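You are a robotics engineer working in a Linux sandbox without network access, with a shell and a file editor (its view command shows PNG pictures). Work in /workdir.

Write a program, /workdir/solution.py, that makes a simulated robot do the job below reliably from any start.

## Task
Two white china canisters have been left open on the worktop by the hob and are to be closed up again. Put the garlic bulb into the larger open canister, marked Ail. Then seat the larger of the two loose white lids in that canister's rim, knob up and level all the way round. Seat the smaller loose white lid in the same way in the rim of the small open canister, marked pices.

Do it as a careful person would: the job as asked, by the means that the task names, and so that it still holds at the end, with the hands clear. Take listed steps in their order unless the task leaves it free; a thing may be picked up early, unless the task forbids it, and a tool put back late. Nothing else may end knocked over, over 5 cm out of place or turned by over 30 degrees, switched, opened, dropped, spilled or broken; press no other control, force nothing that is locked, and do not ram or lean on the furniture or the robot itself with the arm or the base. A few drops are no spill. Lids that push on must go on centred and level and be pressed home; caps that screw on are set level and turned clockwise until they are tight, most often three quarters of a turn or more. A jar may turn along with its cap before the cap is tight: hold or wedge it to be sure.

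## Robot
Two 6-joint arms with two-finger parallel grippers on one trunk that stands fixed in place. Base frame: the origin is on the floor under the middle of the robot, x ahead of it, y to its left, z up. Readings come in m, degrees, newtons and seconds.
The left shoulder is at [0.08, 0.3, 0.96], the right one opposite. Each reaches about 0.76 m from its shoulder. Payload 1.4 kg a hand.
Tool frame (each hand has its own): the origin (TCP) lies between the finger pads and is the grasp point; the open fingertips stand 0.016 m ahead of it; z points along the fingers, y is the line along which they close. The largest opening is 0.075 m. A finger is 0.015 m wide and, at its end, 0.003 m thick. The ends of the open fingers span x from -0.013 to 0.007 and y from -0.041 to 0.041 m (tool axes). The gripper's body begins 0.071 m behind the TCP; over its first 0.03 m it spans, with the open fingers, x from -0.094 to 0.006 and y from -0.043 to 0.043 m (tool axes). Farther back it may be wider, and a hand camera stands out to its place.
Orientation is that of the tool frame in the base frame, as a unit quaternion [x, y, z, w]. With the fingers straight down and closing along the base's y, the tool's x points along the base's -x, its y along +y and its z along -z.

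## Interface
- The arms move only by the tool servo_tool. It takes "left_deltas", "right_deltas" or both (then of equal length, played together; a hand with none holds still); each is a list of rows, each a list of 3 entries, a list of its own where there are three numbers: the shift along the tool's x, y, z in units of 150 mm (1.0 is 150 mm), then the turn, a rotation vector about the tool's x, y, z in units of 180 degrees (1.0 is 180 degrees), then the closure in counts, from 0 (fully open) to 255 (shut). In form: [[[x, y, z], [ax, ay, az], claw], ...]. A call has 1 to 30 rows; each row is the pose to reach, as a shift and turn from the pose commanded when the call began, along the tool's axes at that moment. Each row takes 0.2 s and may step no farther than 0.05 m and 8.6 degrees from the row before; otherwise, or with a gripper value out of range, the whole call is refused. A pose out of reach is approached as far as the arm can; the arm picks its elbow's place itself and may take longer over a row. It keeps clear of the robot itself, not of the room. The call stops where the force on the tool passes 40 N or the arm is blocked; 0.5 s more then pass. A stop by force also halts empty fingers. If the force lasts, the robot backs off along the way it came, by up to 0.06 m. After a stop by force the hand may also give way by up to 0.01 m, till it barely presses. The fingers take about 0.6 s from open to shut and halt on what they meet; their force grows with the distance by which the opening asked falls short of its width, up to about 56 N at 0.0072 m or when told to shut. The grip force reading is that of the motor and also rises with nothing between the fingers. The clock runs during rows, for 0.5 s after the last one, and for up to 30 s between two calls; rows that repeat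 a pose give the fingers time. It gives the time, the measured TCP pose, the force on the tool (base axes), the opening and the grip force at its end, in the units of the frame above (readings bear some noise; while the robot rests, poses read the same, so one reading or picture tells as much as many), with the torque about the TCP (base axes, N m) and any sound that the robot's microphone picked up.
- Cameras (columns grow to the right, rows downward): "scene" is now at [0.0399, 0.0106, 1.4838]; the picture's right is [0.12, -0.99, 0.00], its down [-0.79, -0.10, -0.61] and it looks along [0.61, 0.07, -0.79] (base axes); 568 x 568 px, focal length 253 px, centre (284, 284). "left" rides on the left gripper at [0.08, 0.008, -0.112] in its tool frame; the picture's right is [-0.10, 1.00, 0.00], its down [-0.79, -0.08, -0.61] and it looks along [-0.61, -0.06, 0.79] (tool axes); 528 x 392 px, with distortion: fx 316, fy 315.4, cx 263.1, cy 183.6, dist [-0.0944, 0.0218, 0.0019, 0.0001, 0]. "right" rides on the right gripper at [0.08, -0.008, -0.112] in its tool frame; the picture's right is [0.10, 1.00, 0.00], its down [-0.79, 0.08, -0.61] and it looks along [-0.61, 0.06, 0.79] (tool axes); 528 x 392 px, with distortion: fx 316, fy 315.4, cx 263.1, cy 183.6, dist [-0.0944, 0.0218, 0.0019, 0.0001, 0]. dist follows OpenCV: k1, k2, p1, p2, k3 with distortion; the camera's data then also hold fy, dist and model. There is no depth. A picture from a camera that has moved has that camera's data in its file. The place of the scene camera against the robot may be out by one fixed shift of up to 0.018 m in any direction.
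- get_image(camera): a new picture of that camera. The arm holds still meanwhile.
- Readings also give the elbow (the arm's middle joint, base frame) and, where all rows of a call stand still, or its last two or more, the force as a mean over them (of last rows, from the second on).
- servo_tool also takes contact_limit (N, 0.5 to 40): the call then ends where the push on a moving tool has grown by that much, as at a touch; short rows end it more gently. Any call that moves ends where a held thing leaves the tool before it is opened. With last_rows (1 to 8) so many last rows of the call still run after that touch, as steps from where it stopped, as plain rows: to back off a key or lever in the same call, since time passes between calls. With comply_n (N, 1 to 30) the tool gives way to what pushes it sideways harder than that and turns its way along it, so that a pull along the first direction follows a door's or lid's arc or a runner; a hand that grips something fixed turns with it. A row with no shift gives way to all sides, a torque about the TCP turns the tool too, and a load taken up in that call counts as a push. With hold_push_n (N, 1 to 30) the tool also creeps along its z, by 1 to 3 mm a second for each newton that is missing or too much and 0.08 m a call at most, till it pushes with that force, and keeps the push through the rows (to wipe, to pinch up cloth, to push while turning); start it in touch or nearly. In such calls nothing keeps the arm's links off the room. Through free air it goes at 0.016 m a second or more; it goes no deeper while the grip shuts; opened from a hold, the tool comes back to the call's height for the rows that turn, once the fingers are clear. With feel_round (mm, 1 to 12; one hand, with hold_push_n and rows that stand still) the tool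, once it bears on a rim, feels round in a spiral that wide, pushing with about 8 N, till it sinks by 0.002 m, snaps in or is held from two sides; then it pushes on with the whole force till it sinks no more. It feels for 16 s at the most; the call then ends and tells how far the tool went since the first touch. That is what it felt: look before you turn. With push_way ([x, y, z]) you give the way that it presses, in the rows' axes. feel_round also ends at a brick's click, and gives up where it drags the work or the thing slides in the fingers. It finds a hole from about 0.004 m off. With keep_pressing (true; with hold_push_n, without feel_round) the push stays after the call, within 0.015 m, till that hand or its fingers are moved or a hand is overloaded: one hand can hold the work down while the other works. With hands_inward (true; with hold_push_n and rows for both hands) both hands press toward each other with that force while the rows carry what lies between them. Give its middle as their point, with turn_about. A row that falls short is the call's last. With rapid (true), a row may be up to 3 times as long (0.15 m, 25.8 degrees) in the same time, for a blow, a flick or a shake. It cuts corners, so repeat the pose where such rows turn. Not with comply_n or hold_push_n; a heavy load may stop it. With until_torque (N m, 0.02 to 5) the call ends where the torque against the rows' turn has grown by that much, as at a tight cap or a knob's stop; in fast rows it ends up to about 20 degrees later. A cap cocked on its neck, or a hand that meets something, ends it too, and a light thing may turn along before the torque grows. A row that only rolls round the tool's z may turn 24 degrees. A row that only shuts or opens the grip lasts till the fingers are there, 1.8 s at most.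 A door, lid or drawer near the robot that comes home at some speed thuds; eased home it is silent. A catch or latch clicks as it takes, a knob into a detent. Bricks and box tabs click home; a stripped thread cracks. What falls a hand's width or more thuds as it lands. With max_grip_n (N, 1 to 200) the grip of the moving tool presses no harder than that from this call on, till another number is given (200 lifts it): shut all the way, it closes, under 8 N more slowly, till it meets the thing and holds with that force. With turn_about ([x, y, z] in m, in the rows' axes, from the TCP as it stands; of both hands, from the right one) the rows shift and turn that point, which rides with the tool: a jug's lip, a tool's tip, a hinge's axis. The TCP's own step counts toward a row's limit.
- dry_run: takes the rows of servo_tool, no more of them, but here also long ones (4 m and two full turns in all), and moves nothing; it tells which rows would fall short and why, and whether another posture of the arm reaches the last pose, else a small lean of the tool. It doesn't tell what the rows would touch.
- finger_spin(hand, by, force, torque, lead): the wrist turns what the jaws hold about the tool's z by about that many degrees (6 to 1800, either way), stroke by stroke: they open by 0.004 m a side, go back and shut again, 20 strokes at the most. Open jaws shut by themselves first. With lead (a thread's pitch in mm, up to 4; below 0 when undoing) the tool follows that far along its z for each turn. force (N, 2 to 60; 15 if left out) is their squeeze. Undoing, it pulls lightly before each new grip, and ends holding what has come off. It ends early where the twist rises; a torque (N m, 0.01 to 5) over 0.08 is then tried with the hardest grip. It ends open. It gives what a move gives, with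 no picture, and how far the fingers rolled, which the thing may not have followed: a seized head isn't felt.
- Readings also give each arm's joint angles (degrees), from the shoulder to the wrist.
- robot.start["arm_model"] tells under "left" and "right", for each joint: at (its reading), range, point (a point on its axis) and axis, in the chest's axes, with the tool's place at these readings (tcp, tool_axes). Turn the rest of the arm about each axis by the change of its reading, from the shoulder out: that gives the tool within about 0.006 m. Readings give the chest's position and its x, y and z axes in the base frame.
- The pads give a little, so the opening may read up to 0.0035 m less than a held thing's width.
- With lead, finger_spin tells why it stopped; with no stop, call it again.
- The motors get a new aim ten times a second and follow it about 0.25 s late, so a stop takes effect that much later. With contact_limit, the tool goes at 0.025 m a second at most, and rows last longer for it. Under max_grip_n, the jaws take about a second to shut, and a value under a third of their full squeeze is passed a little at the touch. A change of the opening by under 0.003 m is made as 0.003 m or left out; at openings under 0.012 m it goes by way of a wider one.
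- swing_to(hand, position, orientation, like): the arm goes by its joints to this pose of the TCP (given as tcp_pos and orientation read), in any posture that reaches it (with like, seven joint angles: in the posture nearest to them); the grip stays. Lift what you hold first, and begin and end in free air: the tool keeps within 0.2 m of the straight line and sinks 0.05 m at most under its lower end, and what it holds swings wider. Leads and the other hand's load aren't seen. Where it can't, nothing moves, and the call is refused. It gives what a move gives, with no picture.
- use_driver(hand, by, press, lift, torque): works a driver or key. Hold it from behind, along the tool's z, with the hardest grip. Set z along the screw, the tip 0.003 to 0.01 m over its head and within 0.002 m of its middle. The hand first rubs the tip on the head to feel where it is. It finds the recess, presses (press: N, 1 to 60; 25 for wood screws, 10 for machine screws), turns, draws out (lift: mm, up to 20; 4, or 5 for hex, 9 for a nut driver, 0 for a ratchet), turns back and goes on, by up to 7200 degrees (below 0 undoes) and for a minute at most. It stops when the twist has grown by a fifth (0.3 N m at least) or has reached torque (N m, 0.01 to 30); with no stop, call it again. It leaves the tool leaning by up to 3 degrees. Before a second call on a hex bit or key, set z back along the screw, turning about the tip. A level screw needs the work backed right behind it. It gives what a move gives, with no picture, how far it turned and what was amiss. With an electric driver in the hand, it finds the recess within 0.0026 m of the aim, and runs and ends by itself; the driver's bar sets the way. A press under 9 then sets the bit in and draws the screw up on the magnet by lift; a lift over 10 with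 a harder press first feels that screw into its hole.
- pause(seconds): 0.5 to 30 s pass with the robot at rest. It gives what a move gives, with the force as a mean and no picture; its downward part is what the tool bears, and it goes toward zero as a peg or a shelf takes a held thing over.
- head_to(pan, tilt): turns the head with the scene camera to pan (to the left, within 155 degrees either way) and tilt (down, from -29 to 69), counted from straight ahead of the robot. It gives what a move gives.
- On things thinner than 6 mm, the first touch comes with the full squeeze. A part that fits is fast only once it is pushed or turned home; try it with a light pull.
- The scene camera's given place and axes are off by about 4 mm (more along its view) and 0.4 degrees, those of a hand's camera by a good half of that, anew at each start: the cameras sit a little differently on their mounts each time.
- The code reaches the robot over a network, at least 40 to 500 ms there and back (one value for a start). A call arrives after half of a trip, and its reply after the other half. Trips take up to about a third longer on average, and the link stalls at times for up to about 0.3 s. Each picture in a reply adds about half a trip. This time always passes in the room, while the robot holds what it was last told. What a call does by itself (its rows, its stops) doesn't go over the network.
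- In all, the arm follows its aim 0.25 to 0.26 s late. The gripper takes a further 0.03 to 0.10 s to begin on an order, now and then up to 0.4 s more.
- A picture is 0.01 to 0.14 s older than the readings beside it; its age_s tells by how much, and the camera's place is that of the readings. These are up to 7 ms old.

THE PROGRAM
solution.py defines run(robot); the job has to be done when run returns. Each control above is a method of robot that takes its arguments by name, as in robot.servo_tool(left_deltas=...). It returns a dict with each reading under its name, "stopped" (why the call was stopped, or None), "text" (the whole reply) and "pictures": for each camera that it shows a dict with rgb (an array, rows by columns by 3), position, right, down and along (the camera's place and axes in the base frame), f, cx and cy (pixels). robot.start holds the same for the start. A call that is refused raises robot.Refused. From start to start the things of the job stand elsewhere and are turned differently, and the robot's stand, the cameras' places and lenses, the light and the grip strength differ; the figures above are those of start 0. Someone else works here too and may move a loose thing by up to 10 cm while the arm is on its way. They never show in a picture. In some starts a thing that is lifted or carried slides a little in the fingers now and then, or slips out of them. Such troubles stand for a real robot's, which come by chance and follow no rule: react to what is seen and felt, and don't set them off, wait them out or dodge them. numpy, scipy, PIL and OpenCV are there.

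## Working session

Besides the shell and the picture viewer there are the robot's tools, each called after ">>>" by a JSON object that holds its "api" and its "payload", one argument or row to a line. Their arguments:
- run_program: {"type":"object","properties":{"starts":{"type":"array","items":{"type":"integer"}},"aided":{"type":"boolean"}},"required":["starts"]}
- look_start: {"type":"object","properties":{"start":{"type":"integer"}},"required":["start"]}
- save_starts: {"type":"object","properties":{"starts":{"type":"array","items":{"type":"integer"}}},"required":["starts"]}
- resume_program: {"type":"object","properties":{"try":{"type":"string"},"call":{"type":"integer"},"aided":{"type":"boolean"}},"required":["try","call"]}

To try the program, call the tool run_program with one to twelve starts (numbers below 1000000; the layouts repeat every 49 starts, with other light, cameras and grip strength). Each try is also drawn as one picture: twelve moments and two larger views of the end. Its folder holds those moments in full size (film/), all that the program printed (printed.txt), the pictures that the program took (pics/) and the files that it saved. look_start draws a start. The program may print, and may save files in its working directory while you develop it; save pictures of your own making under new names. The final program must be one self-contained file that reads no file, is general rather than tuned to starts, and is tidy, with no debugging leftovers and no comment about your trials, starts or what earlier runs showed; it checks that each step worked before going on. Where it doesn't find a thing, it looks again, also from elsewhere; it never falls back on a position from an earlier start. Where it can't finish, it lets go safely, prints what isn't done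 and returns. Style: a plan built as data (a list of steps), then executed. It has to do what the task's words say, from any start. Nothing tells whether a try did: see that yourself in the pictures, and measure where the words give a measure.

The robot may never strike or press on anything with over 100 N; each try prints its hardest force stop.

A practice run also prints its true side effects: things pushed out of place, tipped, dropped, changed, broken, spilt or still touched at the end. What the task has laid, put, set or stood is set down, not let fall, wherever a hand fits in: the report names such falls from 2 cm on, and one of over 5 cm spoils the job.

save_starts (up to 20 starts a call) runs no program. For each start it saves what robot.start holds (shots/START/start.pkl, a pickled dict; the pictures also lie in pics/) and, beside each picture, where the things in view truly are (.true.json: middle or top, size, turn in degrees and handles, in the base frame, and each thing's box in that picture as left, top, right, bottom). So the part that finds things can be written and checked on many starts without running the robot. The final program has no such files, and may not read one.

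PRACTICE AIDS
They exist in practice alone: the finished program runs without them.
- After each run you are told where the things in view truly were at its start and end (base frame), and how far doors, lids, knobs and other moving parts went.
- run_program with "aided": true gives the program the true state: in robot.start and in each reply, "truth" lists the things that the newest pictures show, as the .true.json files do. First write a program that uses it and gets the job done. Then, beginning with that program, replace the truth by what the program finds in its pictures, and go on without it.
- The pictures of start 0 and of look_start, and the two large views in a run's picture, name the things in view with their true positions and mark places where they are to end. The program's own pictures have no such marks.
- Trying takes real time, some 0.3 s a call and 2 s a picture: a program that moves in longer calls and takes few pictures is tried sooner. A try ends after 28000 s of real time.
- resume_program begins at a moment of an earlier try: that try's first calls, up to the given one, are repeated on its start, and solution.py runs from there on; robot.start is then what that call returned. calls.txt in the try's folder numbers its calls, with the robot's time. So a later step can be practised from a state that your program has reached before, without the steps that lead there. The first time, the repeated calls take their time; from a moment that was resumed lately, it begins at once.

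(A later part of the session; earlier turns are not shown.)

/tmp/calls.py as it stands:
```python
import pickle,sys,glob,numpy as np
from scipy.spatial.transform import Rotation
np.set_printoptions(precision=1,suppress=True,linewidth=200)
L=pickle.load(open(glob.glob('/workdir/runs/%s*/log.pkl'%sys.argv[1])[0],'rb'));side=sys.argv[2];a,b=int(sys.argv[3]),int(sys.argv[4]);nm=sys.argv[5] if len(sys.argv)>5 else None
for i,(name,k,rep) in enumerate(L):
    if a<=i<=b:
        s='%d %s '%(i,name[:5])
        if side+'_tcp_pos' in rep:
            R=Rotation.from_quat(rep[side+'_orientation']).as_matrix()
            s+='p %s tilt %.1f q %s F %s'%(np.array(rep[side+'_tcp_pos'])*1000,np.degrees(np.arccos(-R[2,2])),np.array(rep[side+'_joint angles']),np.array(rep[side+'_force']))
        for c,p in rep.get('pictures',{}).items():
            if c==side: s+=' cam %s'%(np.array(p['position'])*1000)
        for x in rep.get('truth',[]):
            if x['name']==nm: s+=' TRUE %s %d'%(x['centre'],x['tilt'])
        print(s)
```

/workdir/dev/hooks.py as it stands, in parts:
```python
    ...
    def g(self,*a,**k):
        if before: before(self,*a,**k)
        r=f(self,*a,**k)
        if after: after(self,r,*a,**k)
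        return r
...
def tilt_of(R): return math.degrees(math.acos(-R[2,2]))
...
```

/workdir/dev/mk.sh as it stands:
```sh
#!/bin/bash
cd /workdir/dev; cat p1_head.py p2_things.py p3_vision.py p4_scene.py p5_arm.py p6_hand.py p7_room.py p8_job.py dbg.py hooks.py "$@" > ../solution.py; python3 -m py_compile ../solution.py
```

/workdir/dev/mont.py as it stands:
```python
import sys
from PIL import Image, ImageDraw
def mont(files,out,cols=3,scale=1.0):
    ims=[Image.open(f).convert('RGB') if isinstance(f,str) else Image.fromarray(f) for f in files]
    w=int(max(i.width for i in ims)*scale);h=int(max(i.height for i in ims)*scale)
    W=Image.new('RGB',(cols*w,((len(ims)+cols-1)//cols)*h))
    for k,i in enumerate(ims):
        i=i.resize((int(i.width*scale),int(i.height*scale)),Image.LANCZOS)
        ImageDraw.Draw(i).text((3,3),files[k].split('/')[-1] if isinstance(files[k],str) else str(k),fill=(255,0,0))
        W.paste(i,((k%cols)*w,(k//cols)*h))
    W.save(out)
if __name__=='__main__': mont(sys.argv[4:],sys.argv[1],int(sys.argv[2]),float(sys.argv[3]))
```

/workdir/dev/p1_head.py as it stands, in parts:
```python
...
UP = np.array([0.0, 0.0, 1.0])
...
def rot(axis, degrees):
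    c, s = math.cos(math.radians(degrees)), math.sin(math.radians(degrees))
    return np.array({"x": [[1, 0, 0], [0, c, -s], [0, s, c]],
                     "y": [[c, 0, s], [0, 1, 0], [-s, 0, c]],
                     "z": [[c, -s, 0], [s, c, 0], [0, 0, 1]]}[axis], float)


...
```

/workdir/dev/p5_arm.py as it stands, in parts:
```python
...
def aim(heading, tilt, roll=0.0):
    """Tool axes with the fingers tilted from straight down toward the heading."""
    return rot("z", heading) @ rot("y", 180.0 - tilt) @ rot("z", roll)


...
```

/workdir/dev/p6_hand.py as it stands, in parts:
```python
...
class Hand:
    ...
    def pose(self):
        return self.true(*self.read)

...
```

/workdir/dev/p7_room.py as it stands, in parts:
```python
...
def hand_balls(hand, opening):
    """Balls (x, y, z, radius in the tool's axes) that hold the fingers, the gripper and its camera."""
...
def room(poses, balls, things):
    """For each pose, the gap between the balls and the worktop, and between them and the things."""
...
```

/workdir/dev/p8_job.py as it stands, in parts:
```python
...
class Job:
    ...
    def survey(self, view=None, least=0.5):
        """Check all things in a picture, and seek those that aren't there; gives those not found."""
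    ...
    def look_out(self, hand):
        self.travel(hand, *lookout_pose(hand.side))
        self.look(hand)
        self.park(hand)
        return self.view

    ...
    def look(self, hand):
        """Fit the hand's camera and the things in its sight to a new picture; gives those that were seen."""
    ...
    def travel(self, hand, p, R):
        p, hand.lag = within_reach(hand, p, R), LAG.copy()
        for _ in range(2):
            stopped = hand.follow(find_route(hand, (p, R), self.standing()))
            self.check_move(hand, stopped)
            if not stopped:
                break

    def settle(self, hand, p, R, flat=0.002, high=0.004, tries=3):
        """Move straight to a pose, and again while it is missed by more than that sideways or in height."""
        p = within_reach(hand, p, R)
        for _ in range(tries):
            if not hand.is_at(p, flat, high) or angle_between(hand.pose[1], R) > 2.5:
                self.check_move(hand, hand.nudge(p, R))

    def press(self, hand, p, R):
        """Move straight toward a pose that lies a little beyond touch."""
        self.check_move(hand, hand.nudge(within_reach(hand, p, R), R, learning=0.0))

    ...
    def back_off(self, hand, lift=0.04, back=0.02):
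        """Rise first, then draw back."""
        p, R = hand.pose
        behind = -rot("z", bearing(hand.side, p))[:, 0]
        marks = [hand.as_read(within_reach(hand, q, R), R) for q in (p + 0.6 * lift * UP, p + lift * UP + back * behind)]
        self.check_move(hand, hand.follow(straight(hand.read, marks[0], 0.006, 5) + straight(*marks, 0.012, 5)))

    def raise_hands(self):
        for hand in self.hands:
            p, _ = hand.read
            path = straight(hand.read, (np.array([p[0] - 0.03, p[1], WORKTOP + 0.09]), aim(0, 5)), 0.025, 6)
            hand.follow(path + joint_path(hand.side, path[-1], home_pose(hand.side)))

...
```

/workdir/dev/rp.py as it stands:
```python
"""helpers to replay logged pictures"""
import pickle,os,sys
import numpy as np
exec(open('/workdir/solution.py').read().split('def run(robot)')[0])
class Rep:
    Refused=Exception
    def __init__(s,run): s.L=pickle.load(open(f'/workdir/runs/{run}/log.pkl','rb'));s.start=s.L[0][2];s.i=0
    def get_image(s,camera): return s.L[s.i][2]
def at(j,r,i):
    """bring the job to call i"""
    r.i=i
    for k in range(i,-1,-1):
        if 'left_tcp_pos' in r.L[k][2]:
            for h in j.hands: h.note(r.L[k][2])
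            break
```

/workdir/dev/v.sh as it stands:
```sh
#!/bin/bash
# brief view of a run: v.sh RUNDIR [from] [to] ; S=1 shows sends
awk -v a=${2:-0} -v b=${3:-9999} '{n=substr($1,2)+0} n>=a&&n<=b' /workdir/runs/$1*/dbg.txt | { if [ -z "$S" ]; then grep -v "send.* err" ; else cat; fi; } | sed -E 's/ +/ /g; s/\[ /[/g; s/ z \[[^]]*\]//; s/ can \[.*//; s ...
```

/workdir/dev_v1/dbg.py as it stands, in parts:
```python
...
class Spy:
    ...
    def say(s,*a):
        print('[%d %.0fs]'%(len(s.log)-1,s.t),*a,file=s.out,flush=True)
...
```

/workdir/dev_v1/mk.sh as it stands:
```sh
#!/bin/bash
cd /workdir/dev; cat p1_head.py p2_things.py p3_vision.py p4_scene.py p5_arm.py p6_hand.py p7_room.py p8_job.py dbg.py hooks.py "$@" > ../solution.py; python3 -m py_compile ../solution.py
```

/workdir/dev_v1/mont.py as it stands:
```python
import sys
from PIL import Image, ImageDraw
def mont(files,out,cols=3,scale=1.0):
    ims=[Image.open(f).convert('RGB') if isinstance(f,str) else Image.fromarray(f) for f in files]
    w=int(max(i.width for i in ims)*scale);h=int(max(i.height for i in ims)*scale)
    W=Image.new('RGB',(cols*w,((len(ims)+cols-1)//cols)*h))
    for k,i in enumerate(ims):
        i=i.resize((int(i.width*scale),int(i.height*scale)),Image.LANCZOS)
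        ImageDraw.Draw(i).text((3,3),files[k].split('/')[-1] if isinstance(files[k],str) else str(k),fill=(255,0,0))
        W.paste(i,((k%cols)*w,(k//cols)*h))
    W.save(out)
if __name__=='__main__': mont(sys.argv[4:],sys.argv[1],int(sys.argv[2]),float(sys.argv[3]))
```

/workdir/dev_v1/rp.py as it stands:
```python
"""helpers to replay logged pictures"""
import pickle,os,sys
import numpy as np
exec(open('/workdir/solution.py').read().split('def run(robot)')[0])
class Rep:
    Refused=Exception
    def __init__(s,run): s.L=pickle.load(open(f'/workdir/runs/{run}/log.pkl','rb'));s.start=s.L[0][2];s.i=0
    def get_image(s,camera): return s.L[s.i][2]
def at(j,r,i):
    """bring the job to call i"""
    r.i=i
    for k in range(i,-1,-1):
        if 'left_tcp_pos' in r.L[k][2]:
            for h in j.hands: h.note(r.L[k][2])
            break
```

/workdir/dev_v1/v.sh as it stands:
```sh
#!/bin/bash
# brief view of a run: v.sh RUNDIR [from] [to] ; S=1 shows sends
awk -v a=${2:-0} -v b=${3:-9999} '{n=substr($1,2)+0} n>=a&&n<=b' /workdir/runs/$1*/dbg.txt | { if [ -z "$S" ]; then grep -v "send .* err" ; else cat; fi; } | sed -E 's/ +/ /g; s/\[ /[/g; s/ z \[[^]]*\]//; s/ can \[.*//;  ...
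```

>>> {"api": "run_program", "payload": {
  "starts": [46,27,8,34,2,15],
  "aided": true
}}

```text
start 46: the program ran to its end; ended at 101 s after 29 calls; force stops 0; side effects: none; picture: runs/022_start46/film.png
truly, at the start (base frame, m): garlic bulb middle [0.789, 0.084, 0.926], turned 37.0 degrees; garlic canister middle [0.577, -0.189, 0.955], turned -134.0 degrees; garlic canister lid middle [0.536, -0.014, 0.918], turned -131.0 degrees; spice canister lid middle [0.672, 0.217, 0.918], turned 119.0 degrees; spice canister middle [0.711, -0.021, 0.944], turned 149.0 degrees; dishwasher start button middle [0.512, -0.327, 0.771], slid to -0.0 (shut 0.0, open 0.002); dishwasher program dial middle [0.503, -0.047, 0.777], turned to 0.0 degrees (shut 0.0, open 240.0); dishwasher power button middle [0.512, 0.013, 0.771], slid to -0.0 (shut 0.0, open 0.002); salt canister middle [0.73, -0.327, 0.955], turned -180.0 degrees; salt canister lid middle [0.73, -0.327, 1.022], turned -180.0 degrees
truly, at the end (base frame, m): garlic bulb middle [0.798, 0.09, 0.926], turned 44.0 degrees; garlic canister middle [0.577, -0.189, 0.955], turned -134.0 degrees; garlic canister lid middle [0.536, -0.014, 0.918], turned -131.0 degrees; spice canister lid middle [0.672, 0.217, 0.918], turned 119.0 degrees; spice canister middle [0.711, -0.021, 0.944], turned 149.0 degrees; salt canister lid middle [0.73, -0.327, 1.022], turned -180.0 degrees; salt canister middle [0.73, -0.327, 0.955], turned -180.0 degrees
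truly, parts that move: dishwasher start button slides from 0 (shut) to 2 (open) mm: -0 at the start, -0 to -0 on the way, -0 at the end; dishwasher program dial turns from 0 (shut) to 240 (open) degrees: 0 at the start, 0 to 0 on the way, 0 at the end; dishwasher power button slides from 0 (shut) to 2 (open) mm: -0 at the start, -0 to -0 on the way, -0 at the end
put the garlic into the large canister: the left hand didn't get hold of the garlic
put the garlic into the large canister: no hand can bring the garlic to the large canister
put the garlic into the large canister: no hand can bring the garlic to the large canister
put the garlic into the large canister: no hand can bring the garlic to the large canister
put the garlic into the large canister: no hand can bring the garlic to the large canister
put the garlic into the large canister: no hand can bring the garlic to the large canister
put the garlic into the large canister: no hand can bring the garlic to the large canister
put the garlic into the large canister: no hand can bring the garlic to the large canister
Not done: put the garlic into the large canister; seat the large lid on the large canister; seat the small lid on the small canister

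start 27: the program ran to its end; ended at 273 s after 123 calls; force stops 0; side effects: none; picture: runs/022_start27/film.png
truly, at the start (base frame, m): garlic bulb middle [0.758, 0.106, 0.926], turned 149.0 degrees; garlic canister middle [0.605, -0.164, 0.955], turned -170.0 degrees; garlic canister lid middle [0.524, 0.105, 0.918], turned 174.0 degrees; spice canister lid middle [0.538, 0.209, 0.918], turned 170.0 degrees; spice canister middle [0.734, -0.027, 0.944], turned -163.0 degrees; dishwasher start button middle [0.512, -0.327, 0.771], slid to -0.0 (shut 0.0, open 0.002); salt canister middle [0.673, -0.3, 0.955], turned -180.0 degrees; dishwasher program dial middle [0.503, -0.047, 0.777], turned to 0.0 degrees (shut 0.0, open 240.0); salt canister lid middle [0.673, -0.3, 1.022], turned -180.0 degrees; dishwasher power button middle [0.512, 0.013, 0.771], slid to -0.0 (shut 0.0, open 0.002); bottle of white wine middle [0.807, -0.34, 1.035], turned 161.0 degrees; bottle of apple juice middle [0.808, -0.162, 1.0], turned 151.0 degrees
truly, at the end (base frame, m): garlic canister middle [0.605, -0.164, 0.955], turned -170.0 degrees; garlic canister lid middle [0.607, -0.164, 1.022], turned -170.0 degrees; spice canister lid middle [0.738, -0.026, 1.0], turned 110.0 degrees; spice canister middle [0.734, -0.027, 0.944], turned -163.0 degrees; salt canister lid middle [0.673, -0.3, 1.022], turned -180.0 degrees; salt canister middle [0.673, -0.3, 0.955], turned -180.0 degrees
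truly, parts that move: dishwasher start button slides from 0 (shut) to 2 (open) mm: -0 at the start, -0 to -0 on the way, -0 at the end; dishwasher program dial turns from 0 (shut) to 240 (open) degrees: 0 at the start, 0 to 0 on the way, 0 at the end; dishwasher power button slides from 0 (shut) to 2 (open) mm: -0 at the start, -0 to -0 on the way, -0 at the end
seat the small lid on the small canister: the left hand doesn't see the small lid where it was

start 8: the program ran to its end; ended at 335 s after 149 calls; force stops 0; side effects: none; picture: runs/022_start8/film.png
truly, at the start (base frame, m): garlic bulb middle [0.768, 0.202, 0.926], turned -117.0 degrees; garlic canister middle [0.655, -0.186, 0.955], turned -128.0 degrees; garlic canister lid middle [0.547, -0.086, 0.918], turned 100.0 degrees; spice canister lid middle [0.612, 0.077, 0.918], turned -30.0 degrees; spice canister middle [0.735, 0.016, 0.944], turned 123.0 degrees; dishwasher program dial middle [0.601, -0.243, 0.777], turned to 0.0 degrees (shut 0.0, open 240.0)
truly, at the end (base frame, m): garlic canister middle [0.655, -0.186, 0.955], turned -128.0 degrees; garlic canister lid middle [0.657, -0.188, 1.022], turned 52.0 degrees; spice canister lid middle [0.735, 0.016, 1.0], turned -56.0 degrees; spice canister middle [0.735, 0.016, 0.944], turned 123.0 degrees; dishwasher power button middle [0.565, -0.195, 0.771], slid to -0.0 (shut 0.0, open 0.002); dishwasher program dial middle [0.601, -0.243, 0.777], turned to 0.0 degrees (shut 0.0, open 240.0)
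truly, parts that move: dishwasher program dial turns from 0 (shut) to 240 (open) degrees: 0 at the start, 0 to 0 on the way, 0 at the end; dishwasher power button slides from 0 (shut) to 2 (open) mm: -0 at the start, -0 to -0 on the way, -0 at the end; dishwasher start button slides from 0 (shut) to 2 (open) mm: -0 at the start, -0 to -0 on the way, -0 at the end
seat the small lid on the small canister: the small lid isn't seated true

start 34: the program ran to its end; ended at 139 s after 40 calls; force stops 0; side effects: none; picture: runs/022_start34/film.png
truly, at the start (base frame, m): garlic bulb middle [0.758, 0.056, 0.926], turned 88.0 degrees; garlic canister middle [0.6, -0.193, 0.955], turned -104.0 degrees; garlic canister lid middle [0.475, -0.003, 0.918], turned 23.0 degrees; spice canister lid middle [0.387, 0.156, 0.918], turned 66.0 degrees; spice canister middle [0.625, -0.007, 0.944], turned -143.0 degrees; dishwasher start button middle [0.362, -0.377, 0.771], slid to -0.0 (shut 0.0, open 0.002); dishwasher program dial middle [0.353, -0.097, 0.777], turned to 0.0 degrees (shut 0.0, open 240.0); salt canister middle [0.629, -0.35, 0.955], turned -180.0 degrees; salt canister lid middle [0.629, -0.35, 1.022], turned -180.0 degrees
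truly, at the end (base frame, m): garlic bulb middle [0.787, 0.065, 0.926], turned 108.0 degrees; garlic canister middle [0.6, -0.193, 0.955], turned -104.0 degrees; garlic canister lid middle [0.475, -0.003, 0.918], turned 23.0 degrees; spice canister lid middle [0.387, 0.156, 0.918], turned 66.0 degrees; spice canister middle [0.625, -0.007, 0.944], turned -143.0 degrees; salt canister lid middle [0.629, -0.35, 1.022], turned -180.0 degrees; salt canister middle [0.629, -0.35, 0.955], turned -180.0 degrees; dishwasher program dial middle [0.353, -0.097, 0.777], turned to 0.0 degrees (shut 0.0, open 240.0); bottle of white wine middle [0.763, -0.39, 1.035], turned 161.0 degrees
truly, parts that move: dishwasher start button slides from 0 (shut) to 2 (open) mm: -0 at the start, -0 to -0 on the way, -0 at the end; dishwasher program dial turns from 0 (shut) to 240 (open) degrees: 0 at the start, 0 to 0 on the way, 0 at the end
put the garlic into the large canister: the left hand didn't get hold of the garlic
put the garlic into the large canister: the left hand didn't get hold of the garlic
put the garlic into the large canister: no hand can bring the garlic to the large canister
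put the garlic into the large canister: no hand can bring the garlic to the large canister
put the garlic into the large canister: no hand can bring the garlic to the large canister
put the garlic into the large canister: no hand can bring the garlic to the large canister
put the garlic into the large canister: no hand can bring the garlic to the large canister
put the garlic into the large canister: no hand can bring the garlic to the large canister
Not done: put the garlic into the large canister; seat the large lid on the large canister; seat the small lid on the small canister

start 2: the program ran to its end; ended at 180 s after 87 calls; force stops 0; side effects: none; picture: runs/022_start2/film.png
truly, at the start (base frame, m): garlic bulb middle [0.63, 0.288, 0.926], turned 53.0 degrees; garlic canister middle [0.523, -0.097, 0.955], turned 78.0 degrees; garlic canister lid middle [0.434, 0.024, 0.918], turned 56.0 degrees; spice canister lid middle [0.352, 0.124, 0.918], turned 113.0 degrees; spice canister middle [0.52, 0.136, 0.944], turned 179.0 degrees; dishwasher program dial middle [0.459, -0.102, 0.777], turned to 0.0 degrees (shut 0.0, open 240.0); dishwasher power button middle [0.423, -0.053, 0.771], slid to -0.0 (shut 0.0, open 0.002); salt canister middle [0.747, -0.069, 0.955], turned -135.0 degrees; salt canister lid middle [0.747, -0.069, 1.022], turned -135.0 degrees
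truly, at the end (base frame, m): garlic canister middle [0.523, -0.097, 0.955], turned 79.0 degrees; garlic canister lid middle [0.522, -0.096, 1.022], turned 78.0 degrees; spice canister lid middle [0.522, 0.135, 1.0], turned 86.0 degrees; spice canister middle [0.52, 0.136, 0.944], turned 179.0 degrees; dishwasher program dial middle [0.459, -0.102, 0.777], turned to 0.0 degrees (shut 0.0, open 240.0)
truly, parts that move: dishwasher program dial turns from 0 (shut) to 240 (open) degrees: 0 at the start, 0 to 0 on the way, 0 at the end; dishwasher power button slides from 0 (shut) to 2 (open) mm: -0 at the start, -0 to -0 on the way, -0 at the end; dishwasher start button slides from 0 (shut) to 2 (open) mm: -0 at the start, -0 to -0 on the way, -0 at the end

start 15: the program ran to its end; ended at 198 s after 88 calls; force stops 0; side effects: none; picture: runs/022_start15/film.png
truly, at the start (base frame, m): garlic bulb middle [0.669, 0.086, 0.926], turned -113.0 degrees; garlic canister middle [0.505, -0.148, 0.955], turned -87.0 degrees; garlic canister lid middle [0.539, 0.007, 0.918], turned 84.0 degrees; spice canister lid middle [0.41, 0.143, 0.918], turned 159.0 degrees; spice canister middle [0.648, -0.024, 0.944], turned 1.0 degrees; dishwasher start button middle [0.362, -0.377, 0.771], slid to -0.0 (shut 0.0, open 0.002); salt canister middle [0.58, -0.315, 0.955], turned -180.0 degrees; dishwasher program dial middle [0.353, -0.097, 0.777], turned to 0.0 degrees (shut 0.0, open 240.0); salt canister lid middle [0.58, -0.315, 1.022], turned -180.0 degrees; bottle of white wine middle [0.714, -0.355, 1.035], turned 161.0 degrees
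truly, at the end (base frame, m): garlic bulb middle [0.504, -0.147, 0.93], turned -120.0 degrees; garlic canister middle [0.505, -0.148, 0.955], turned -87.0 degrees; garlic canister lid middle [0.505, -0.148, 1.022], turned 93.0 degrees; spice canister lid middle [0.647, -0.026, 1.0], turned 93.0 degrees; spice canister middle [0.648, -0.024, 0.944], turned 1.0 degrees; salt canister lid middle [0.58, -0.315, 1.022], turned -180.0 degrees; salt canister middle [0.58, -0.315, 0.955], turned -180.0 degrees; bottle of white wine middle [0.714, -0.355, 1.035], turned 161.0 degrees; dishwasher program dial middle [0.353, -0.097, 0.777], turned to 0.0 degrees (shut 0.0, open 240.0); bottle of apple juice middle [0.715, -0.177, 1.0], turned 151.0 degrees
truly, parts that move: dishwasher start button slides from 0 (shut) to 2 (open) mm: -0 at the start, -0 to -0 on the way, -0 at the end; dishwasher program dial turns from 0 (shut) to 240 (open) degrees: 0 at the start, 0 to 0 on the way, 0 at the end
```

```bash
cd /workdir/dev; S=1 ./v.sh 022_start34 0 36 | cut -c1-180; ./v.sh 022_start46 0 26; python3 /tmp/calls.py 022_start34 left 12 34 "garlic bulb" | cut -c1-160; ls ../runs/022_start34/d*.jpg ../runs/022_start46/d*.jpg
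```

```text
[1 4s] send left 15 err spare 125 q4 66 F [2.2 -0.1 1.9] op 75.0 
[1 4s] send-miss left err [-2.4 -1.7 2.8]
[2 8s] send right 15 err spare 122 q4 66 F [1. -0.3 1.6] op 75.0 
[2 8s] send-miss right err [-0.7 0.3 6.5]
[3 8s] survey lc(604,-192,-9)0.77 sc(630,-2,39)0.87 ll(477,2,26)0.92 sl(388,164,-22)0.87 gg(768,61,-0)0.91 sc(633,-353,0)0.86
[4 16s] send left 10 err spare 42 q4 86 F [-3.2 1.7 -4.6] op 75.0 
[4 16s] send-miss left err [-0.6 -0.6 -0.4]
[5 16s] look left lc:0.77/0.48 sc:0.87/0.47 ll:0.96/1.00 sl:0.98/0.34 gg:0.89/1.00 sc:0.93/0.43 shift [1.6 5.5 -2. ] tilt 22 s43 
[6 22s] send left 10 err spare 126 q4 65 F [3.2 -1.7 5.1] op 75.0 
[6 22s] send-miss left err [-2.1 0.2 2.4]
[7 25s] send right 9 err spare 43 q4 86 F [-2.3 -1.4 -2.6] op 75.0 
[7 25s] send-miss right err [-1.6 -0.9 -0.2]
[8 25s] look right lc:0.87/0.76 sc:0.91/0.43 ll:0.91/1.00 sl:0.88/0.18 gg:0.87/0.43 sc:0.93/1.00 shift [11.2 10.7 -0.1] tilt 21 s46 
[9 30s] send right 10 err spare 132 q4 63 F [2.6 0.9 2.7] op 75.0 
[9 30s] send-miss right err [-1.4 0.9 2.2]
[9 30s] PLAN garlic cost 46.8 left grip 8/55 way [-54.7 76. ] off bearing -36 off axis 35 (array([50. , 17.5, 90. ]), 0)
[10 43s] send left 29 err spare 46 q4 -6 F [-8.1 0.9 0.1] op 75.0 
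[10 43s] send-miss left err [-0.2 2.1 0.6]
[11 43s] look left sc?:0.42/0.23 gg:0.84/1.00 sc?:0.37/0.37 shift [6. 1. -0.8] tilt 74 s47 
[12 47s] send left 8 err spare 36 q4 -9 F [-3.2 1.1 1.2] op 75.0 
[12 47s] send-miss left err [0.1 -0.3 3.2]
[13 47s] look left gg:0.83/1.00 sc?:0.42/0.38 shift [7.4 -0.7 -2.8] tilt 76 s37 
[14 49s] send left 1 err spare 36 q4 -9 F [-4.1 1. 0.9] op 66.0 
[15 52s] send left 8 err spare 21 q4 -7 F [-9.2 1.6 0. ] op 66.0 
[15 52s] send-miss left err [1.1 -0.3 1.6]
[16 52s] look left gg:0.74/0.92 sc?:0.49/0.30 shift [6.8 -0.9 -3.2] tilt 76 s21 
[17 58s] send left 5 err spare 21 q4 -7 F [-3.1 1.1 1.2] op 0.0 {'max_grip_n': 14}
[18 60s] send left 3 err spare 21 q4 -7 F [-3.9 2.2 1.3] op 66.3 
[18 60s] TROUBLE the left hand didn't get hold of the garlic
[19 61s] send left 3 err spare 21 q4 -7 F [-4.4 0.7 1. ] op 66.3 
[20 65s] send left 16 err spare 33 q4 -6 F [8.3 -2.3 -0.2] op 66.3 
[20 65s] send-miss left err [-0.7 0.7 -3.1]
[21 72s] send left 29 err spare 129 q4 64 F [1.9 0.5 1.6] op 75.0 
[21 72s] send-miss left err [-1.9 -2. 1.7]
[22 72s] survey lc(603,-190,-12)0.77 sc(627,-4,39)0.87 ll(478,1,23)0.92 sl(390,161,-24)0.87 gg(781,64,-0)0.92 sc(632,-348,0)0.86
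[22 72s] PLAN garlic cost 46.6 left grip 8/55 way [-48.1 76. ] off bearing -30 off axis 42 (array([50. , 17.5, 90. ]), 0)
[23 85s] send left 27 err spare 57 q4 -14 F [-13.1 2.7 0.6] op 75.0 
[23 85s] send-miss left err [0.3 1.6 2.3]
[24 85s] look left sc?:0.48/0.21 gg:0.90/1.00 sc?:0.23/0.25 shift [7.2 -2.9 -1.6] tilt 76 s58 
[25 89s] send left 8 err spare 36 q4 -11 F [-6.9 1.6 0.2] op 75.0 
[25 89s] send-miss left err [-0. 0.8 2.9]
[26 89s] look left gg:0.84/1.00 sc?:0.42/0.17 shift [8.2 -3.4 -2.5] tilt 76 s36 
[27 91s] send left 1 err spare 36 q4 -11 F [-5. 0.8 1.3] op 66.0 
[28 94s] send left 10 err spare 18 q4 -8 F [-9.5 3. 0. ] op 66.0 
[28 94s] send-miss left err [1.1 0.6 1.2]
[29 94s] look left gg:0.75/0.93 sc?:0.04/0.06 shift [7. -4.1 -3.3] tilt 76 s17 
[30 100s] send left 5 err spare 18 q4 -8 F [2.6 -0.1 0.8] op 0.0 {'max_grip_n': 14}
[31 102s] send left 3 err spare 18 q4 -8 F [-5. 1.7 1.5] op 66.0 
[31 102s] TROUBLE the left hand didn't get hold of the garlic
[32 103s] send left 3 err spare 18 q4 -8 F [-5.1 2.9 0.9] op 66.0 
[33 107s] send left 18 err spare 30 q4 -7 F [8.2 -2.3 0.6] op 66.0 
[33 107s] send-miss left err [0. -0.1 -2.2]
[34 114s] send left 27 err spare 129 q4 64 F [2.3 0.7 1.9] op 75.0 
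[34 114s] send-miss left err [-2.5 -2. 1.7]
[35 114s] survey lc(603,-190,-12)0.77 sc(627,-4,39)0.87 ll(478,1,23)0.92 sl(390,161,-24)0.87 gg(797,69,-0)0.95 sc(632,-348,0)0.86
[35 114s] TROUBLE no hand can bring the garlic to the large canister
[36 114s] survey lc(603,-190,-12)0.77 sc(627,-4,39)0.87 ll(478,1,23)0.92 sl(390,161,-24)0.87 gg(797,69,-0)0.95 sc(632,-348,0)0.86
[36 114s] TROUBLE no hand can bring the garlic to the large canister
[3 7s] survey lc(577,-186,45)0.85 sc(712,-16,60)0.91 ll(535,-10,49)0.93 sl(670,223,28)0.98 gg(790,89,-0)0.92 sc(732,-326,0)0.93
[5 15s] look left lc:0.85/0.71 sc:0.91/1.00 ll:0.93/0.90 sl:0.94/0.78 gg:0.93/1.00 shift [-0.8 4.1 3.8] tilt 24 s43 
[8 23s] look right lc:0.82/0.81 sc:0.87/0.92 ll:0.95/1.00 sl:0.98/1.00 gg:0.96/0.41 sc:0.95/0.68 shift [-2.2 2.4 3.3] tilt 24 s43 
[9 29s] PLAN garlic cost 46.7 left grip 8/55 way [-40.1 76. ] off bearing -24 off axis -40 (array([55. , 12.5, 90. ]), 0)
[11 40s] look left sc:0.72/0.34 gg:0.75/1.00 sc:0.65/0.15 shift [-1.5 6.5 -1.6] tilt 69 s40 
[13 44s] look left sc?:0.31/0.42 gg:0.75/1.00 shift [-0.7 6.2 -2.2] tilt 76 s30 
[16 51s] look left sc?:0.46/0.15 gg:0.64/0.92 shift [-1.1 6.1 -2.2] tilt 76 s10 
[18 58s] TROUBLE the left hand didn't get hold of the garlic
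[23 73s] survey lc(578,-185,45)0.85 sc(713,-16,58)0.91 ll(535,-10,49)0.93 sl(670,221,29)0.98 gg(800,94,0)0.94 sc(731,-324,-0)0.93
[23 73s] TROUBLE no hand can bring the garlic to the large canister
[24 73s] survey lc(578,-185,45)0.85 sc(713,-16,58)0.91 ll(535,-10,49)0.93 sl(670,221,29)0.98 gg(800,94,0)0.94 sc(731,-324,-0)0.93
[24 73s] TROUBLE no hand can bring the garlic to the large canister
[25 73s] survey lc(578,-185,45)0.85 sc(713,-16,58)0.91 ll(535,-10,49)0.93 sl(670,221,29)0.98 gg(800,94,0)0.94 sc(731,-324,-0)0.93
[25 73s] TROUBLE no hand can bring the garlic to the large canister
[26 73s] survey lc(578,-185,45)0.85 sc(713,-16,58)0.91 ll(535,-10,49)0.93 sl(670,221,29)0.98 gg(800,94,0)0.94 sc(731,-324,-0)0.93
[26 73s] TROUBLE no hand can bring the garlic to the large canister
12 servo p [726.6  71.3 973.6] tilt 78.7 q [ 11.8  57.9   0.   57.5  -9.3  45.4 -69.1] F [-3.2  1.1  1.2] TRUE [0.758, 0.056, 0.926] 0
13 get_i  cam [723.7 208.1 960.1] TRUE [0.758, 0.056, 0.926] 0
14 servo p [726.6  71.2 973.6] tilt 78.7 q [ 11.8  57.9   0.   57.5  -9.3  45.5 -69.1] F [-4.1  1.   0.9] TRUE [0.758, 0.056, 0.926] 0
15 servo p [741.9  50.4 952.1] tilt 78.8 q [ 13.4  66.1   0.   46.7  -7.4  46.7 -68.6] F [-9.2  1.6  0. ] TRUE [0.763, 0.056, 0.926] 0
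16 get_i  cam [739.9 186.8 938.1] TRUE [0.763, 0.056, 0.926] 0
17 servo p [742.3  49.7 950.7] tilt 78.5 q [ 13.5  66.7   0.   45.7  -6.5  46.7 -68.4] F [-3.1  1.1  1.2] TRUE [0.772, 0.06, 0.926] 0
18 servo p [742.4  49.8 950.3] tilt 78.6 q [ 13.5  66.7   0.   45.8  -6.6  46.7 -68.4] F [-3.9  2.2  1.3] TRUE [0.772, 0.06, 0.926] 0
19 servo p [742.4  49.8 950.3] tilt 78.6 q [ 13.5  66.7   0.   45.8  -6.6  46.7 -68.4] F [-4.4  0.7  1. ] TRUE [0.772, 0.06, 0.926] 0
20 servo p [722.8  57.1 987.2] tilt 78.1 q [ 13.3  57.3   0.   55.   -5.9  46.6 -68.5] F [ 8.3 -2.3 -0.2] TRUE [0.772, 0.06, 0.926] 0
21 servo p [ 332.1  354.3 1109.7] tilt 39.5 q [-10.6 -19.2   0.   96.2  63.5  90.2  -3.4] F [1.9 0.5 1.6] TRUE [0.772, 0.06, 0.926] 0
22 get_i  TRUE [0.772, 0.06, 0.926] 0
23 servo p [718.7 116.8 992.7] tilt 78.7 q [  8.9  49.6   0.   68.7 -13.3  48.8 -68. ] F [-13.1   2.7   0.6] TRUE [0.772, 0.06, 0.926] 0
24 get_i  cam [701.4 252.3 979.5] TRUE [0.772, 0.06, 0.926] 0
25 servo p [738.   76.6 974.8] tilt 78.6 q [ 12.7  58.1   0.   57.1 -10.8  52.6 -66.6] F [-6.9  1.6  0.2] TRUE [0.772, 0.06, 0.926] 0
26 get_i  cam [719.8 212.3 961.1] TRUE [0.772, 0.06, 0.926] 0
27 servo p [738.   76.8 974.3] tilt 78.6 q [ 12.6  58.2   0.   57.1 -10.7  52.6 -66.6] F [-5.   0.8  1.3] TRUE [0.772, 0.06, 0.926] 0
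28 servo p [756.1  55.4 952.2] tilt 78.8 q [ 14.2  67.7   0.   43.9  -7.7  53.6 -65.7] F [-9.5  3.   0. ] TRUE [0.778, 0.06, 0.926] 0
29 get_i  cam [738.8 190.8 937.9] TRUE [0.778, 0.06, 0.926] 0
30 servo p [756.3  54.8 950.8] tilt 78.5 q [ 14.3  68.1   0.   43.3  -7.1  53.9 -65.5] F [ 2.6 -0.1  0.8] TRUE [0.787, 0.065, 0.926] 0
31 servo p [756.3  54.8 950.8] tilt 78.5 q [ 14.3  68.1   0.   43.3  -7.2  53.9 -65.5] F [-5.   1.7  1.5] TRUE [0.787, 0.065, 0.926] 0
32 servo p [756.3  54.8 950.8] tilt 78.5 q [ 14.3  68.1   0.   43.3  -7.2  53.9 -65.5] F [-5.1  2.9  0.9] TRUE [0.787, 0.065, 0.926] 0
33 servo p [737.4  61.2 988.6] tilt 78.2 q [ 14.1  58.8   0.   52.2  -6.1  53.5 -65.7] F [ 8.2 -2.3  0.6] TRUE [0.787, 0.065, 0.926] 0
34 servo p [ 330.7  358.7 1109.7] tilt 39.6 q [-11.7 -19.4   0.   96.3  63.4  89.8  -4.1] F [2.3 0.7 1.9] TRUE [0.787, 0.065, 0.926] 0
../runs/022_start34/d005_left.jpg
../runs/022_start34/d008_right.jpg
../runs/022_start34/d011_left.jpg
../runs/022_start34/d013_left.jpg
../runs/022_start34/d016_left.jpg
../runs/022_start34/d024_left.jpg
../runs/022_start34/d026_left.jpg
../runs/022_start34/d029_left.jpg
../runs/022_start46/d005_left.jpg
../runs/022_start46/d008_right.jpg
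../runs/022_start46/d011_left.jpg
../runs/022_start46/d013_left.jpg
../runs/022_start46/d016_left.jpg
```

```bash
cd /workdir/dev; python3 mont.py /tmp/m.png 3 0.5 ../runs/022_start34/d011_left.jpg ../runs/022_start34/d013_left.jpg ../runs/022_start34/d016_left.jpg  ../runs/022_start46/d011_left.jpg ../runs/022_start46/d013_left.jpg ../runs/022_start46/d016_left.jpg; cat /tmp/reach2.py
```

```text
exec(open('/workdir/dev/rp.py').read())
from scipy.optimize import fsolve
np.set_printoptions(precision=1,suppress=True)
r=Rep('013_start18');j=Job(r);h=j.hands[0]
G=np.concatenate(j.things['garlic'].parts)
for roll,t,op in ((25,62,.07),(35,66,.068),(45,72,.066),(55,78,.066)):
    R=aim(0,t,roll);B=hand_balls(h,op)
    def f(v):
        p=np.array([0,0,v[0]])-R@(v[1],0,.008);c=(p+B[:,:3]@R.T)[:,2]-B[:,3]
        tips=[p+R@(-.001,s*op/2,.008) for s in(-1,1)];lo=min(tips,key=lambda x:x[2])
        return [c[:14].min()-.0025,abs(lo[1])-.033]
    v=fsolve(f,[.02,.01]);p=np.array([0,0,v[0]])-R@(v[1],0,.008);tips=[p+R@(-.001,s*op/2,.008) for s in(-1,1)]
    g=Grip(v[0],(v[1],0,.008),roll,op,14,None,0);best=None
    for d in np.arange(.62,.80,.004):
        w=ways(h,np.array([.06+d,.3,.9+g.height]),[],g)
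        if len(w): best=round(d,3),w[w[:,2].argmin()]
    # extent of the bulb in the band that the pads sweep
    from scipy.spatial import ConvexHull,Delaunay
    D=Delaunay(G);ys=np.arange(-.04,.04,.0005);ins=[y for y in ys if any(D.find_simplex(p+R@(x,y,z))>=0 for x in(-.008,-.002,.005) for z in (0,.008,.014))]
    print(roll,t,'h,across',v*1000,'tips',[x*1000 for x in tips],'bulb y',min(ins)*1000//1,max(ins)*1000//1,best)
```

View /tmp/m.png

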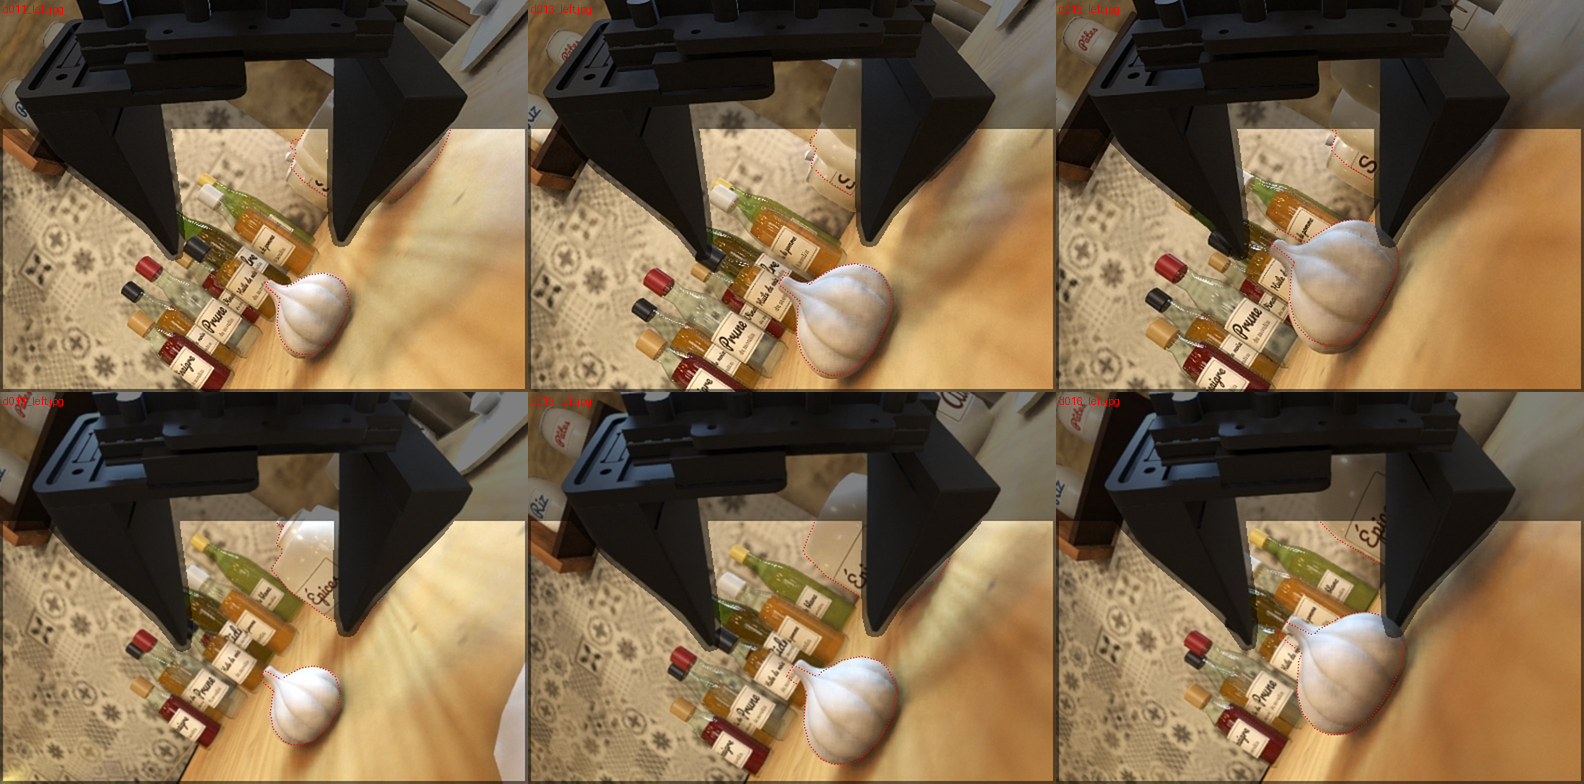

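```bash
cd /workdir/dev; grep -h PLAN ../runs/022_start{8,27}/dbg.txt | head -8 | cut -c1-150; cat > x3.py <<'E'
def _run(robot):
    j=Job(robot);j.raise_hands();j.survey()
    h=j.hands[0];j.look_out(h);g=j.things['garlic']
    for roll,tilt in ((0,66),(45,84),(25,72)):
        R=aim(-40,tilt,roll);p=g.p-.075*rot('z',-40)[:,0]+.075*UP
        j.travel(h,p,R);j.look(h);j.settle(h,p,R);j.look(h)
        for z in (.062,.056,.05,.045,.04,.035,.03,.025,.02):
            p[2]=.9+z;j.press(h,p,R);j.look(h)
            fl=room([h.pose],hand_balls(h,.075),[])[0][0]
            G.say('EXP',roll,tilt,'z %.0f'%(z*1000),'tcp %.1f'%(h.pose[0][2]*1000-900),'tilt %.1f'%tilt_of(h.pose[1]),'cam %.1f'%(j.view.p[2]*1000-900),'floor %.1f'%(fl*1000),'read z %.1f'%(h.read[0][2]*1000-900),h.force)
            if fl>0 and h.pose[0][2]-p[2]>.012: break
        j.back_off(h,.06)
E
./mk.sh x3.py
```

```text
[9 28s] PLAN garlic cost 31.3 left grip 8/25 way [-12.6  62. ] off bearing -6 off axis -13 (array([65. , -2.5, 90. ]), 0)
[32 82s] PLAN garlic cost 7.1 right grip 8/0 way [-11.  56.] off bearing -36 off axis -1 None
[62 156s] PLAN large lid cost 1.6 right grip 2/0 way [49.1 53. ] off bearing 24 off axis 38 None
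[89 213s] PLAN small lid cost 13.3 left grip 2/0 way [-3.4 59. ] off bearing 18 off axis 26 None
[123 282s] PLAN small lid cost 13.2 left grip 2/0 way [-22.2  84. ] off bearing 0 off axis 35 None
[9 28s] PLAN garlic cost 27.6 left grip 8/35 way [-26.6  68. ] off bearing -12 off axis -27 (array([55. , -2.5, 90. ]), 0)
[32 83s] PLAN garlic cost 1.4 right grip 2/0 way [-1.5 46. ] off bearing -30 off axis -2 None
[56 139s] PLAN large lid cost 1.3 right grip 2/0 way [17.4 50. ] off bearing -24 off axis 23 None
```

>>> {"api": "run_program", "payload": {
  "starts": [34],
  "aided": true
}}

```text
start 34: the program ran to its end; ended at 114 s after 74 calls; force stops 0; side effects: none; picture: runs/023_start34/film.png
truly, at the start (base frame, m): garlic bulb middle [0.758, 0.056, 0.926], turned 88.0 degrees; garlic canister middle [0.6, -0.193, 0.955], turned -104.0 degrees; garlic canister lid middle [0.475, -0.003, 0.918], turned 23.0 degrees; spice canister lid middle [0.387, 0.156, 0.918], turned 66.0 degrees; spice canister middle [0.625, -0.007, 0.944], turned -143.0 degrees; dishwasher start button middle [0.362, -0.377, 0.771], slid to -0.0 (shut 0.0, open 0.002); dishwasher program dial middle [0.353, -0.097, 0.777], turned to 0.0 degrees (shut 0.0, open 240.0); salt canister middle [0.629, -0.35, 0.955], turned -180.0 degrees; salt canister lid middle [0.629, -0.35, 1.022], turned -180.0 degrees
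truly, at the end (base frame, m): garlic bulb middle [0.758, 0.056, 0.926], turned 88.0 degrees; garlic canister middle [0.6, -0.193, 0.955], turned -104.0 degrees; garlic canister lid middle [0.475, -0.003, 0.918], turned 23.0 degrees; spice canister lid middle [0.387, 0.156, 0.918], turned 66.0 degrees; spice canister middle [0.625, -0.007, 0.944], turned -143.0 degrees; salt canister lid middle [0.629, -0.35, 1.022], turned -180.0 degrees; bottle of apple juice middle [0.764, -0.212, 1.0], turned 151.0 degrees; salt canister middle [0.629, -0.35, 0.955], turned -180.0 degrees; bottle of walnut oil middle [0.839, -0.2, 0.985], turned -155.0 degrees; bottle of plum brandy middle [0.914, -0.212, 1.01], turned -161.0 degrees; dishwasher program dial middle [0.353, -0.097, 0.777], turned to 0.0 degrees (shut 0.0, open 240.0); bottle of vinegar middle [0.989, -0.2, 0.99], turned 177.0 degrees; bottle of cider middle [0.845, -0.3, 1.045], turned -154.0 degrees; bottle of white wine middle [0.763, -0.39, 1.035], turned 161.0 degrees
truly, parts that move: dishwasher start button slides from 0 (shut) to 2 (open) mm: -0 at the start, -0 to -0 on the way, -0 at the end; dishwasher program dial turns from 0 (shut) to 240 (open) degrees: 0 at the start, 0 to 0 on the way, 0 at the end
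```

```bash
cd /workdir/runs; grep EXP 023*/dbg.txt | sed -E 's/ +/ /g'
```

```text
[12 33s] EXP 0 66 z 62 tcp 59.0 tilt 65.6 cam 31.6 floor 18.0 read z 68.6 [1.5 0.3 1.4]
[14 35s] EXP 0 66 z 56 tcp 59.9 tilt 65.9 cam 31.7 floor 18.2 read z 69.4 [ 1.6 -0.1 0. ]
[16 37s] EXP 0 66 z 50 tcp 47.8 tilt 65.7 cam 20.2 floor 6.7 read z 57.6 [-6. 1.7 0.5]
[18 39s] EXP 0 66 z 45 tcp 47.0 tilt 65.9 cam 19.0 floor 5.5 read z 56.7 [ 1.4 -0.8 1.2]
[20 41s] EXP 0 66 z 40 tcp 41.7 tilt 66.1 cam 13.1 floor -0.5 read z 50.4 [ 2.8 -0.2 1.2]
[22 43s] EXP 0 66 z 35 tcp 41.7 tilt 66.2 cam 12.9 floor -0.7 read z 49.9 [-7.9 1.2 2.2]
[24 46s] EXP 0 66 z 30 tcp 42.9 tilt 66.6 cam 13.2 floor -0.4 read z 50.7 [ 3.9 -1. 6.8]
[26 48s] EXP 0 66 z 25 tcp 43.8 tilt 67.0 cam 13.1 floor -0.5 read z 51.3 [ 4.7 -0.2 7.9]
[28 51s] EXP 0 66 z 20 tcp 44.2 tilt 67.1 cam 13.2 floor -0.4 read z 51.3 [ 5.7 -0.5 9.3]
[35 64s] EXP 45 84 z 62 tcp 62.6 tilt 83.9 cam 20.9 floor 8.2 read z 74.7 [-0.2 0.5 2.1]
[37 66s] EXP 45 84 z 56 tcp 56.9 tilt 84.0 cam 15.2 floor 2.5 read z 68.7 [ 0.3 -0.6 4.6]
[39 68s] EXP 45 84 z 50 tcp 51.0 tilt 84.0 cam 9.3 floor -3.5 read z 63.1 [ 0.9 -0.2 1.5]
[41 70s] EXP 45 84 z 45 tcp 45.8 tilt 84.1 cam 3.9 floor -8.9 read z 57.7 [0.8 0.1 2. ]
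[43 73s] EXP 45 84 z 40 tcp 42.8 tilt 84.2 cam 0.9 floor -11.8 read z 53.9 [ 3.4 -0.1 0.7]
[45 75s] EXP 45 84 z 35 tcp 43.7 tilt 85.0 cam 0.5 floor -12.3 read z 54.1 [ 0.8 -0.1 1.9]
[47 78s] EXP 45 84 z 30 tcp 44.7 tilt 85.8 cam 0.1 floor -12.8 read z 54.7 [0.5 0.5 3.1]
[49 80s] EXP 45 84 z 25 tcp 45.1 tilt 86.2 cam -0.0 floor -12.9 read z 54.6 [-2.5 -0.6 5.4]
[51 83s] EXP 45 84 z 20 tcp 46.3 tilt 87.1 cam -0.2 floor -13.1 read z 55.6 [-1. 1.4 4.9]
[57 93s] EXP 25 72 z 62 tcp 60.4 tilt 71.6 cam 28.1 floor 15.5 read z 72.0 [-0.5 0.2 0.8]
[59 95s] EXP 25 72 z 56 tcp 55.0 tilt 71.7 cam 22.4 floor 9.9 read z 65.8 [-1. 0.1 1. ]
[61 97s] EXP 25 72 z 50 tcp 51.5 tilt 71.9 cam 18.6 floor 6.0 read z 62.0 [ 0.5 -0.2 2.3]
[63 99s] EXP 25 72 z 45 tcp 45.6 tilt 71.9 cam 12.7 floor 0.1 read z 55.8 [ 0.4 -0.2 2.5]
[65 101s] EXP 25 72 z 40 tcp 40.5 tilt 71.9 cam 7.6 floor -5.0 read z 50.5 [ 1.4 -0.9 1.8]
[67 103s] EXP 25 72 z 35 tcp 34.6 tilt 71.9 cam 1.6 floor -10.9 read z 44.3 [ 0.1 -0.3 1.7]
[69 105s] EXP 25 72 z 30 tcp 27.6 tilt 71.5 cam -4.1 floor -16.6 read z 39.3 [0.3 0.1 2.6]
[71 108s] EXP 25 72 z 25 tcp 27.2 tilt 71.9 cam -6.1 floor -18.7 read z 37.5 [-0.6 -0.4 1.7]
[73 110s] EXP 25 72 z 20 tcp 26.5 tilt 72.3 cam -7.4 floor -20.0 read z 36.0 [-0.5 -0.6 1.8]
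```

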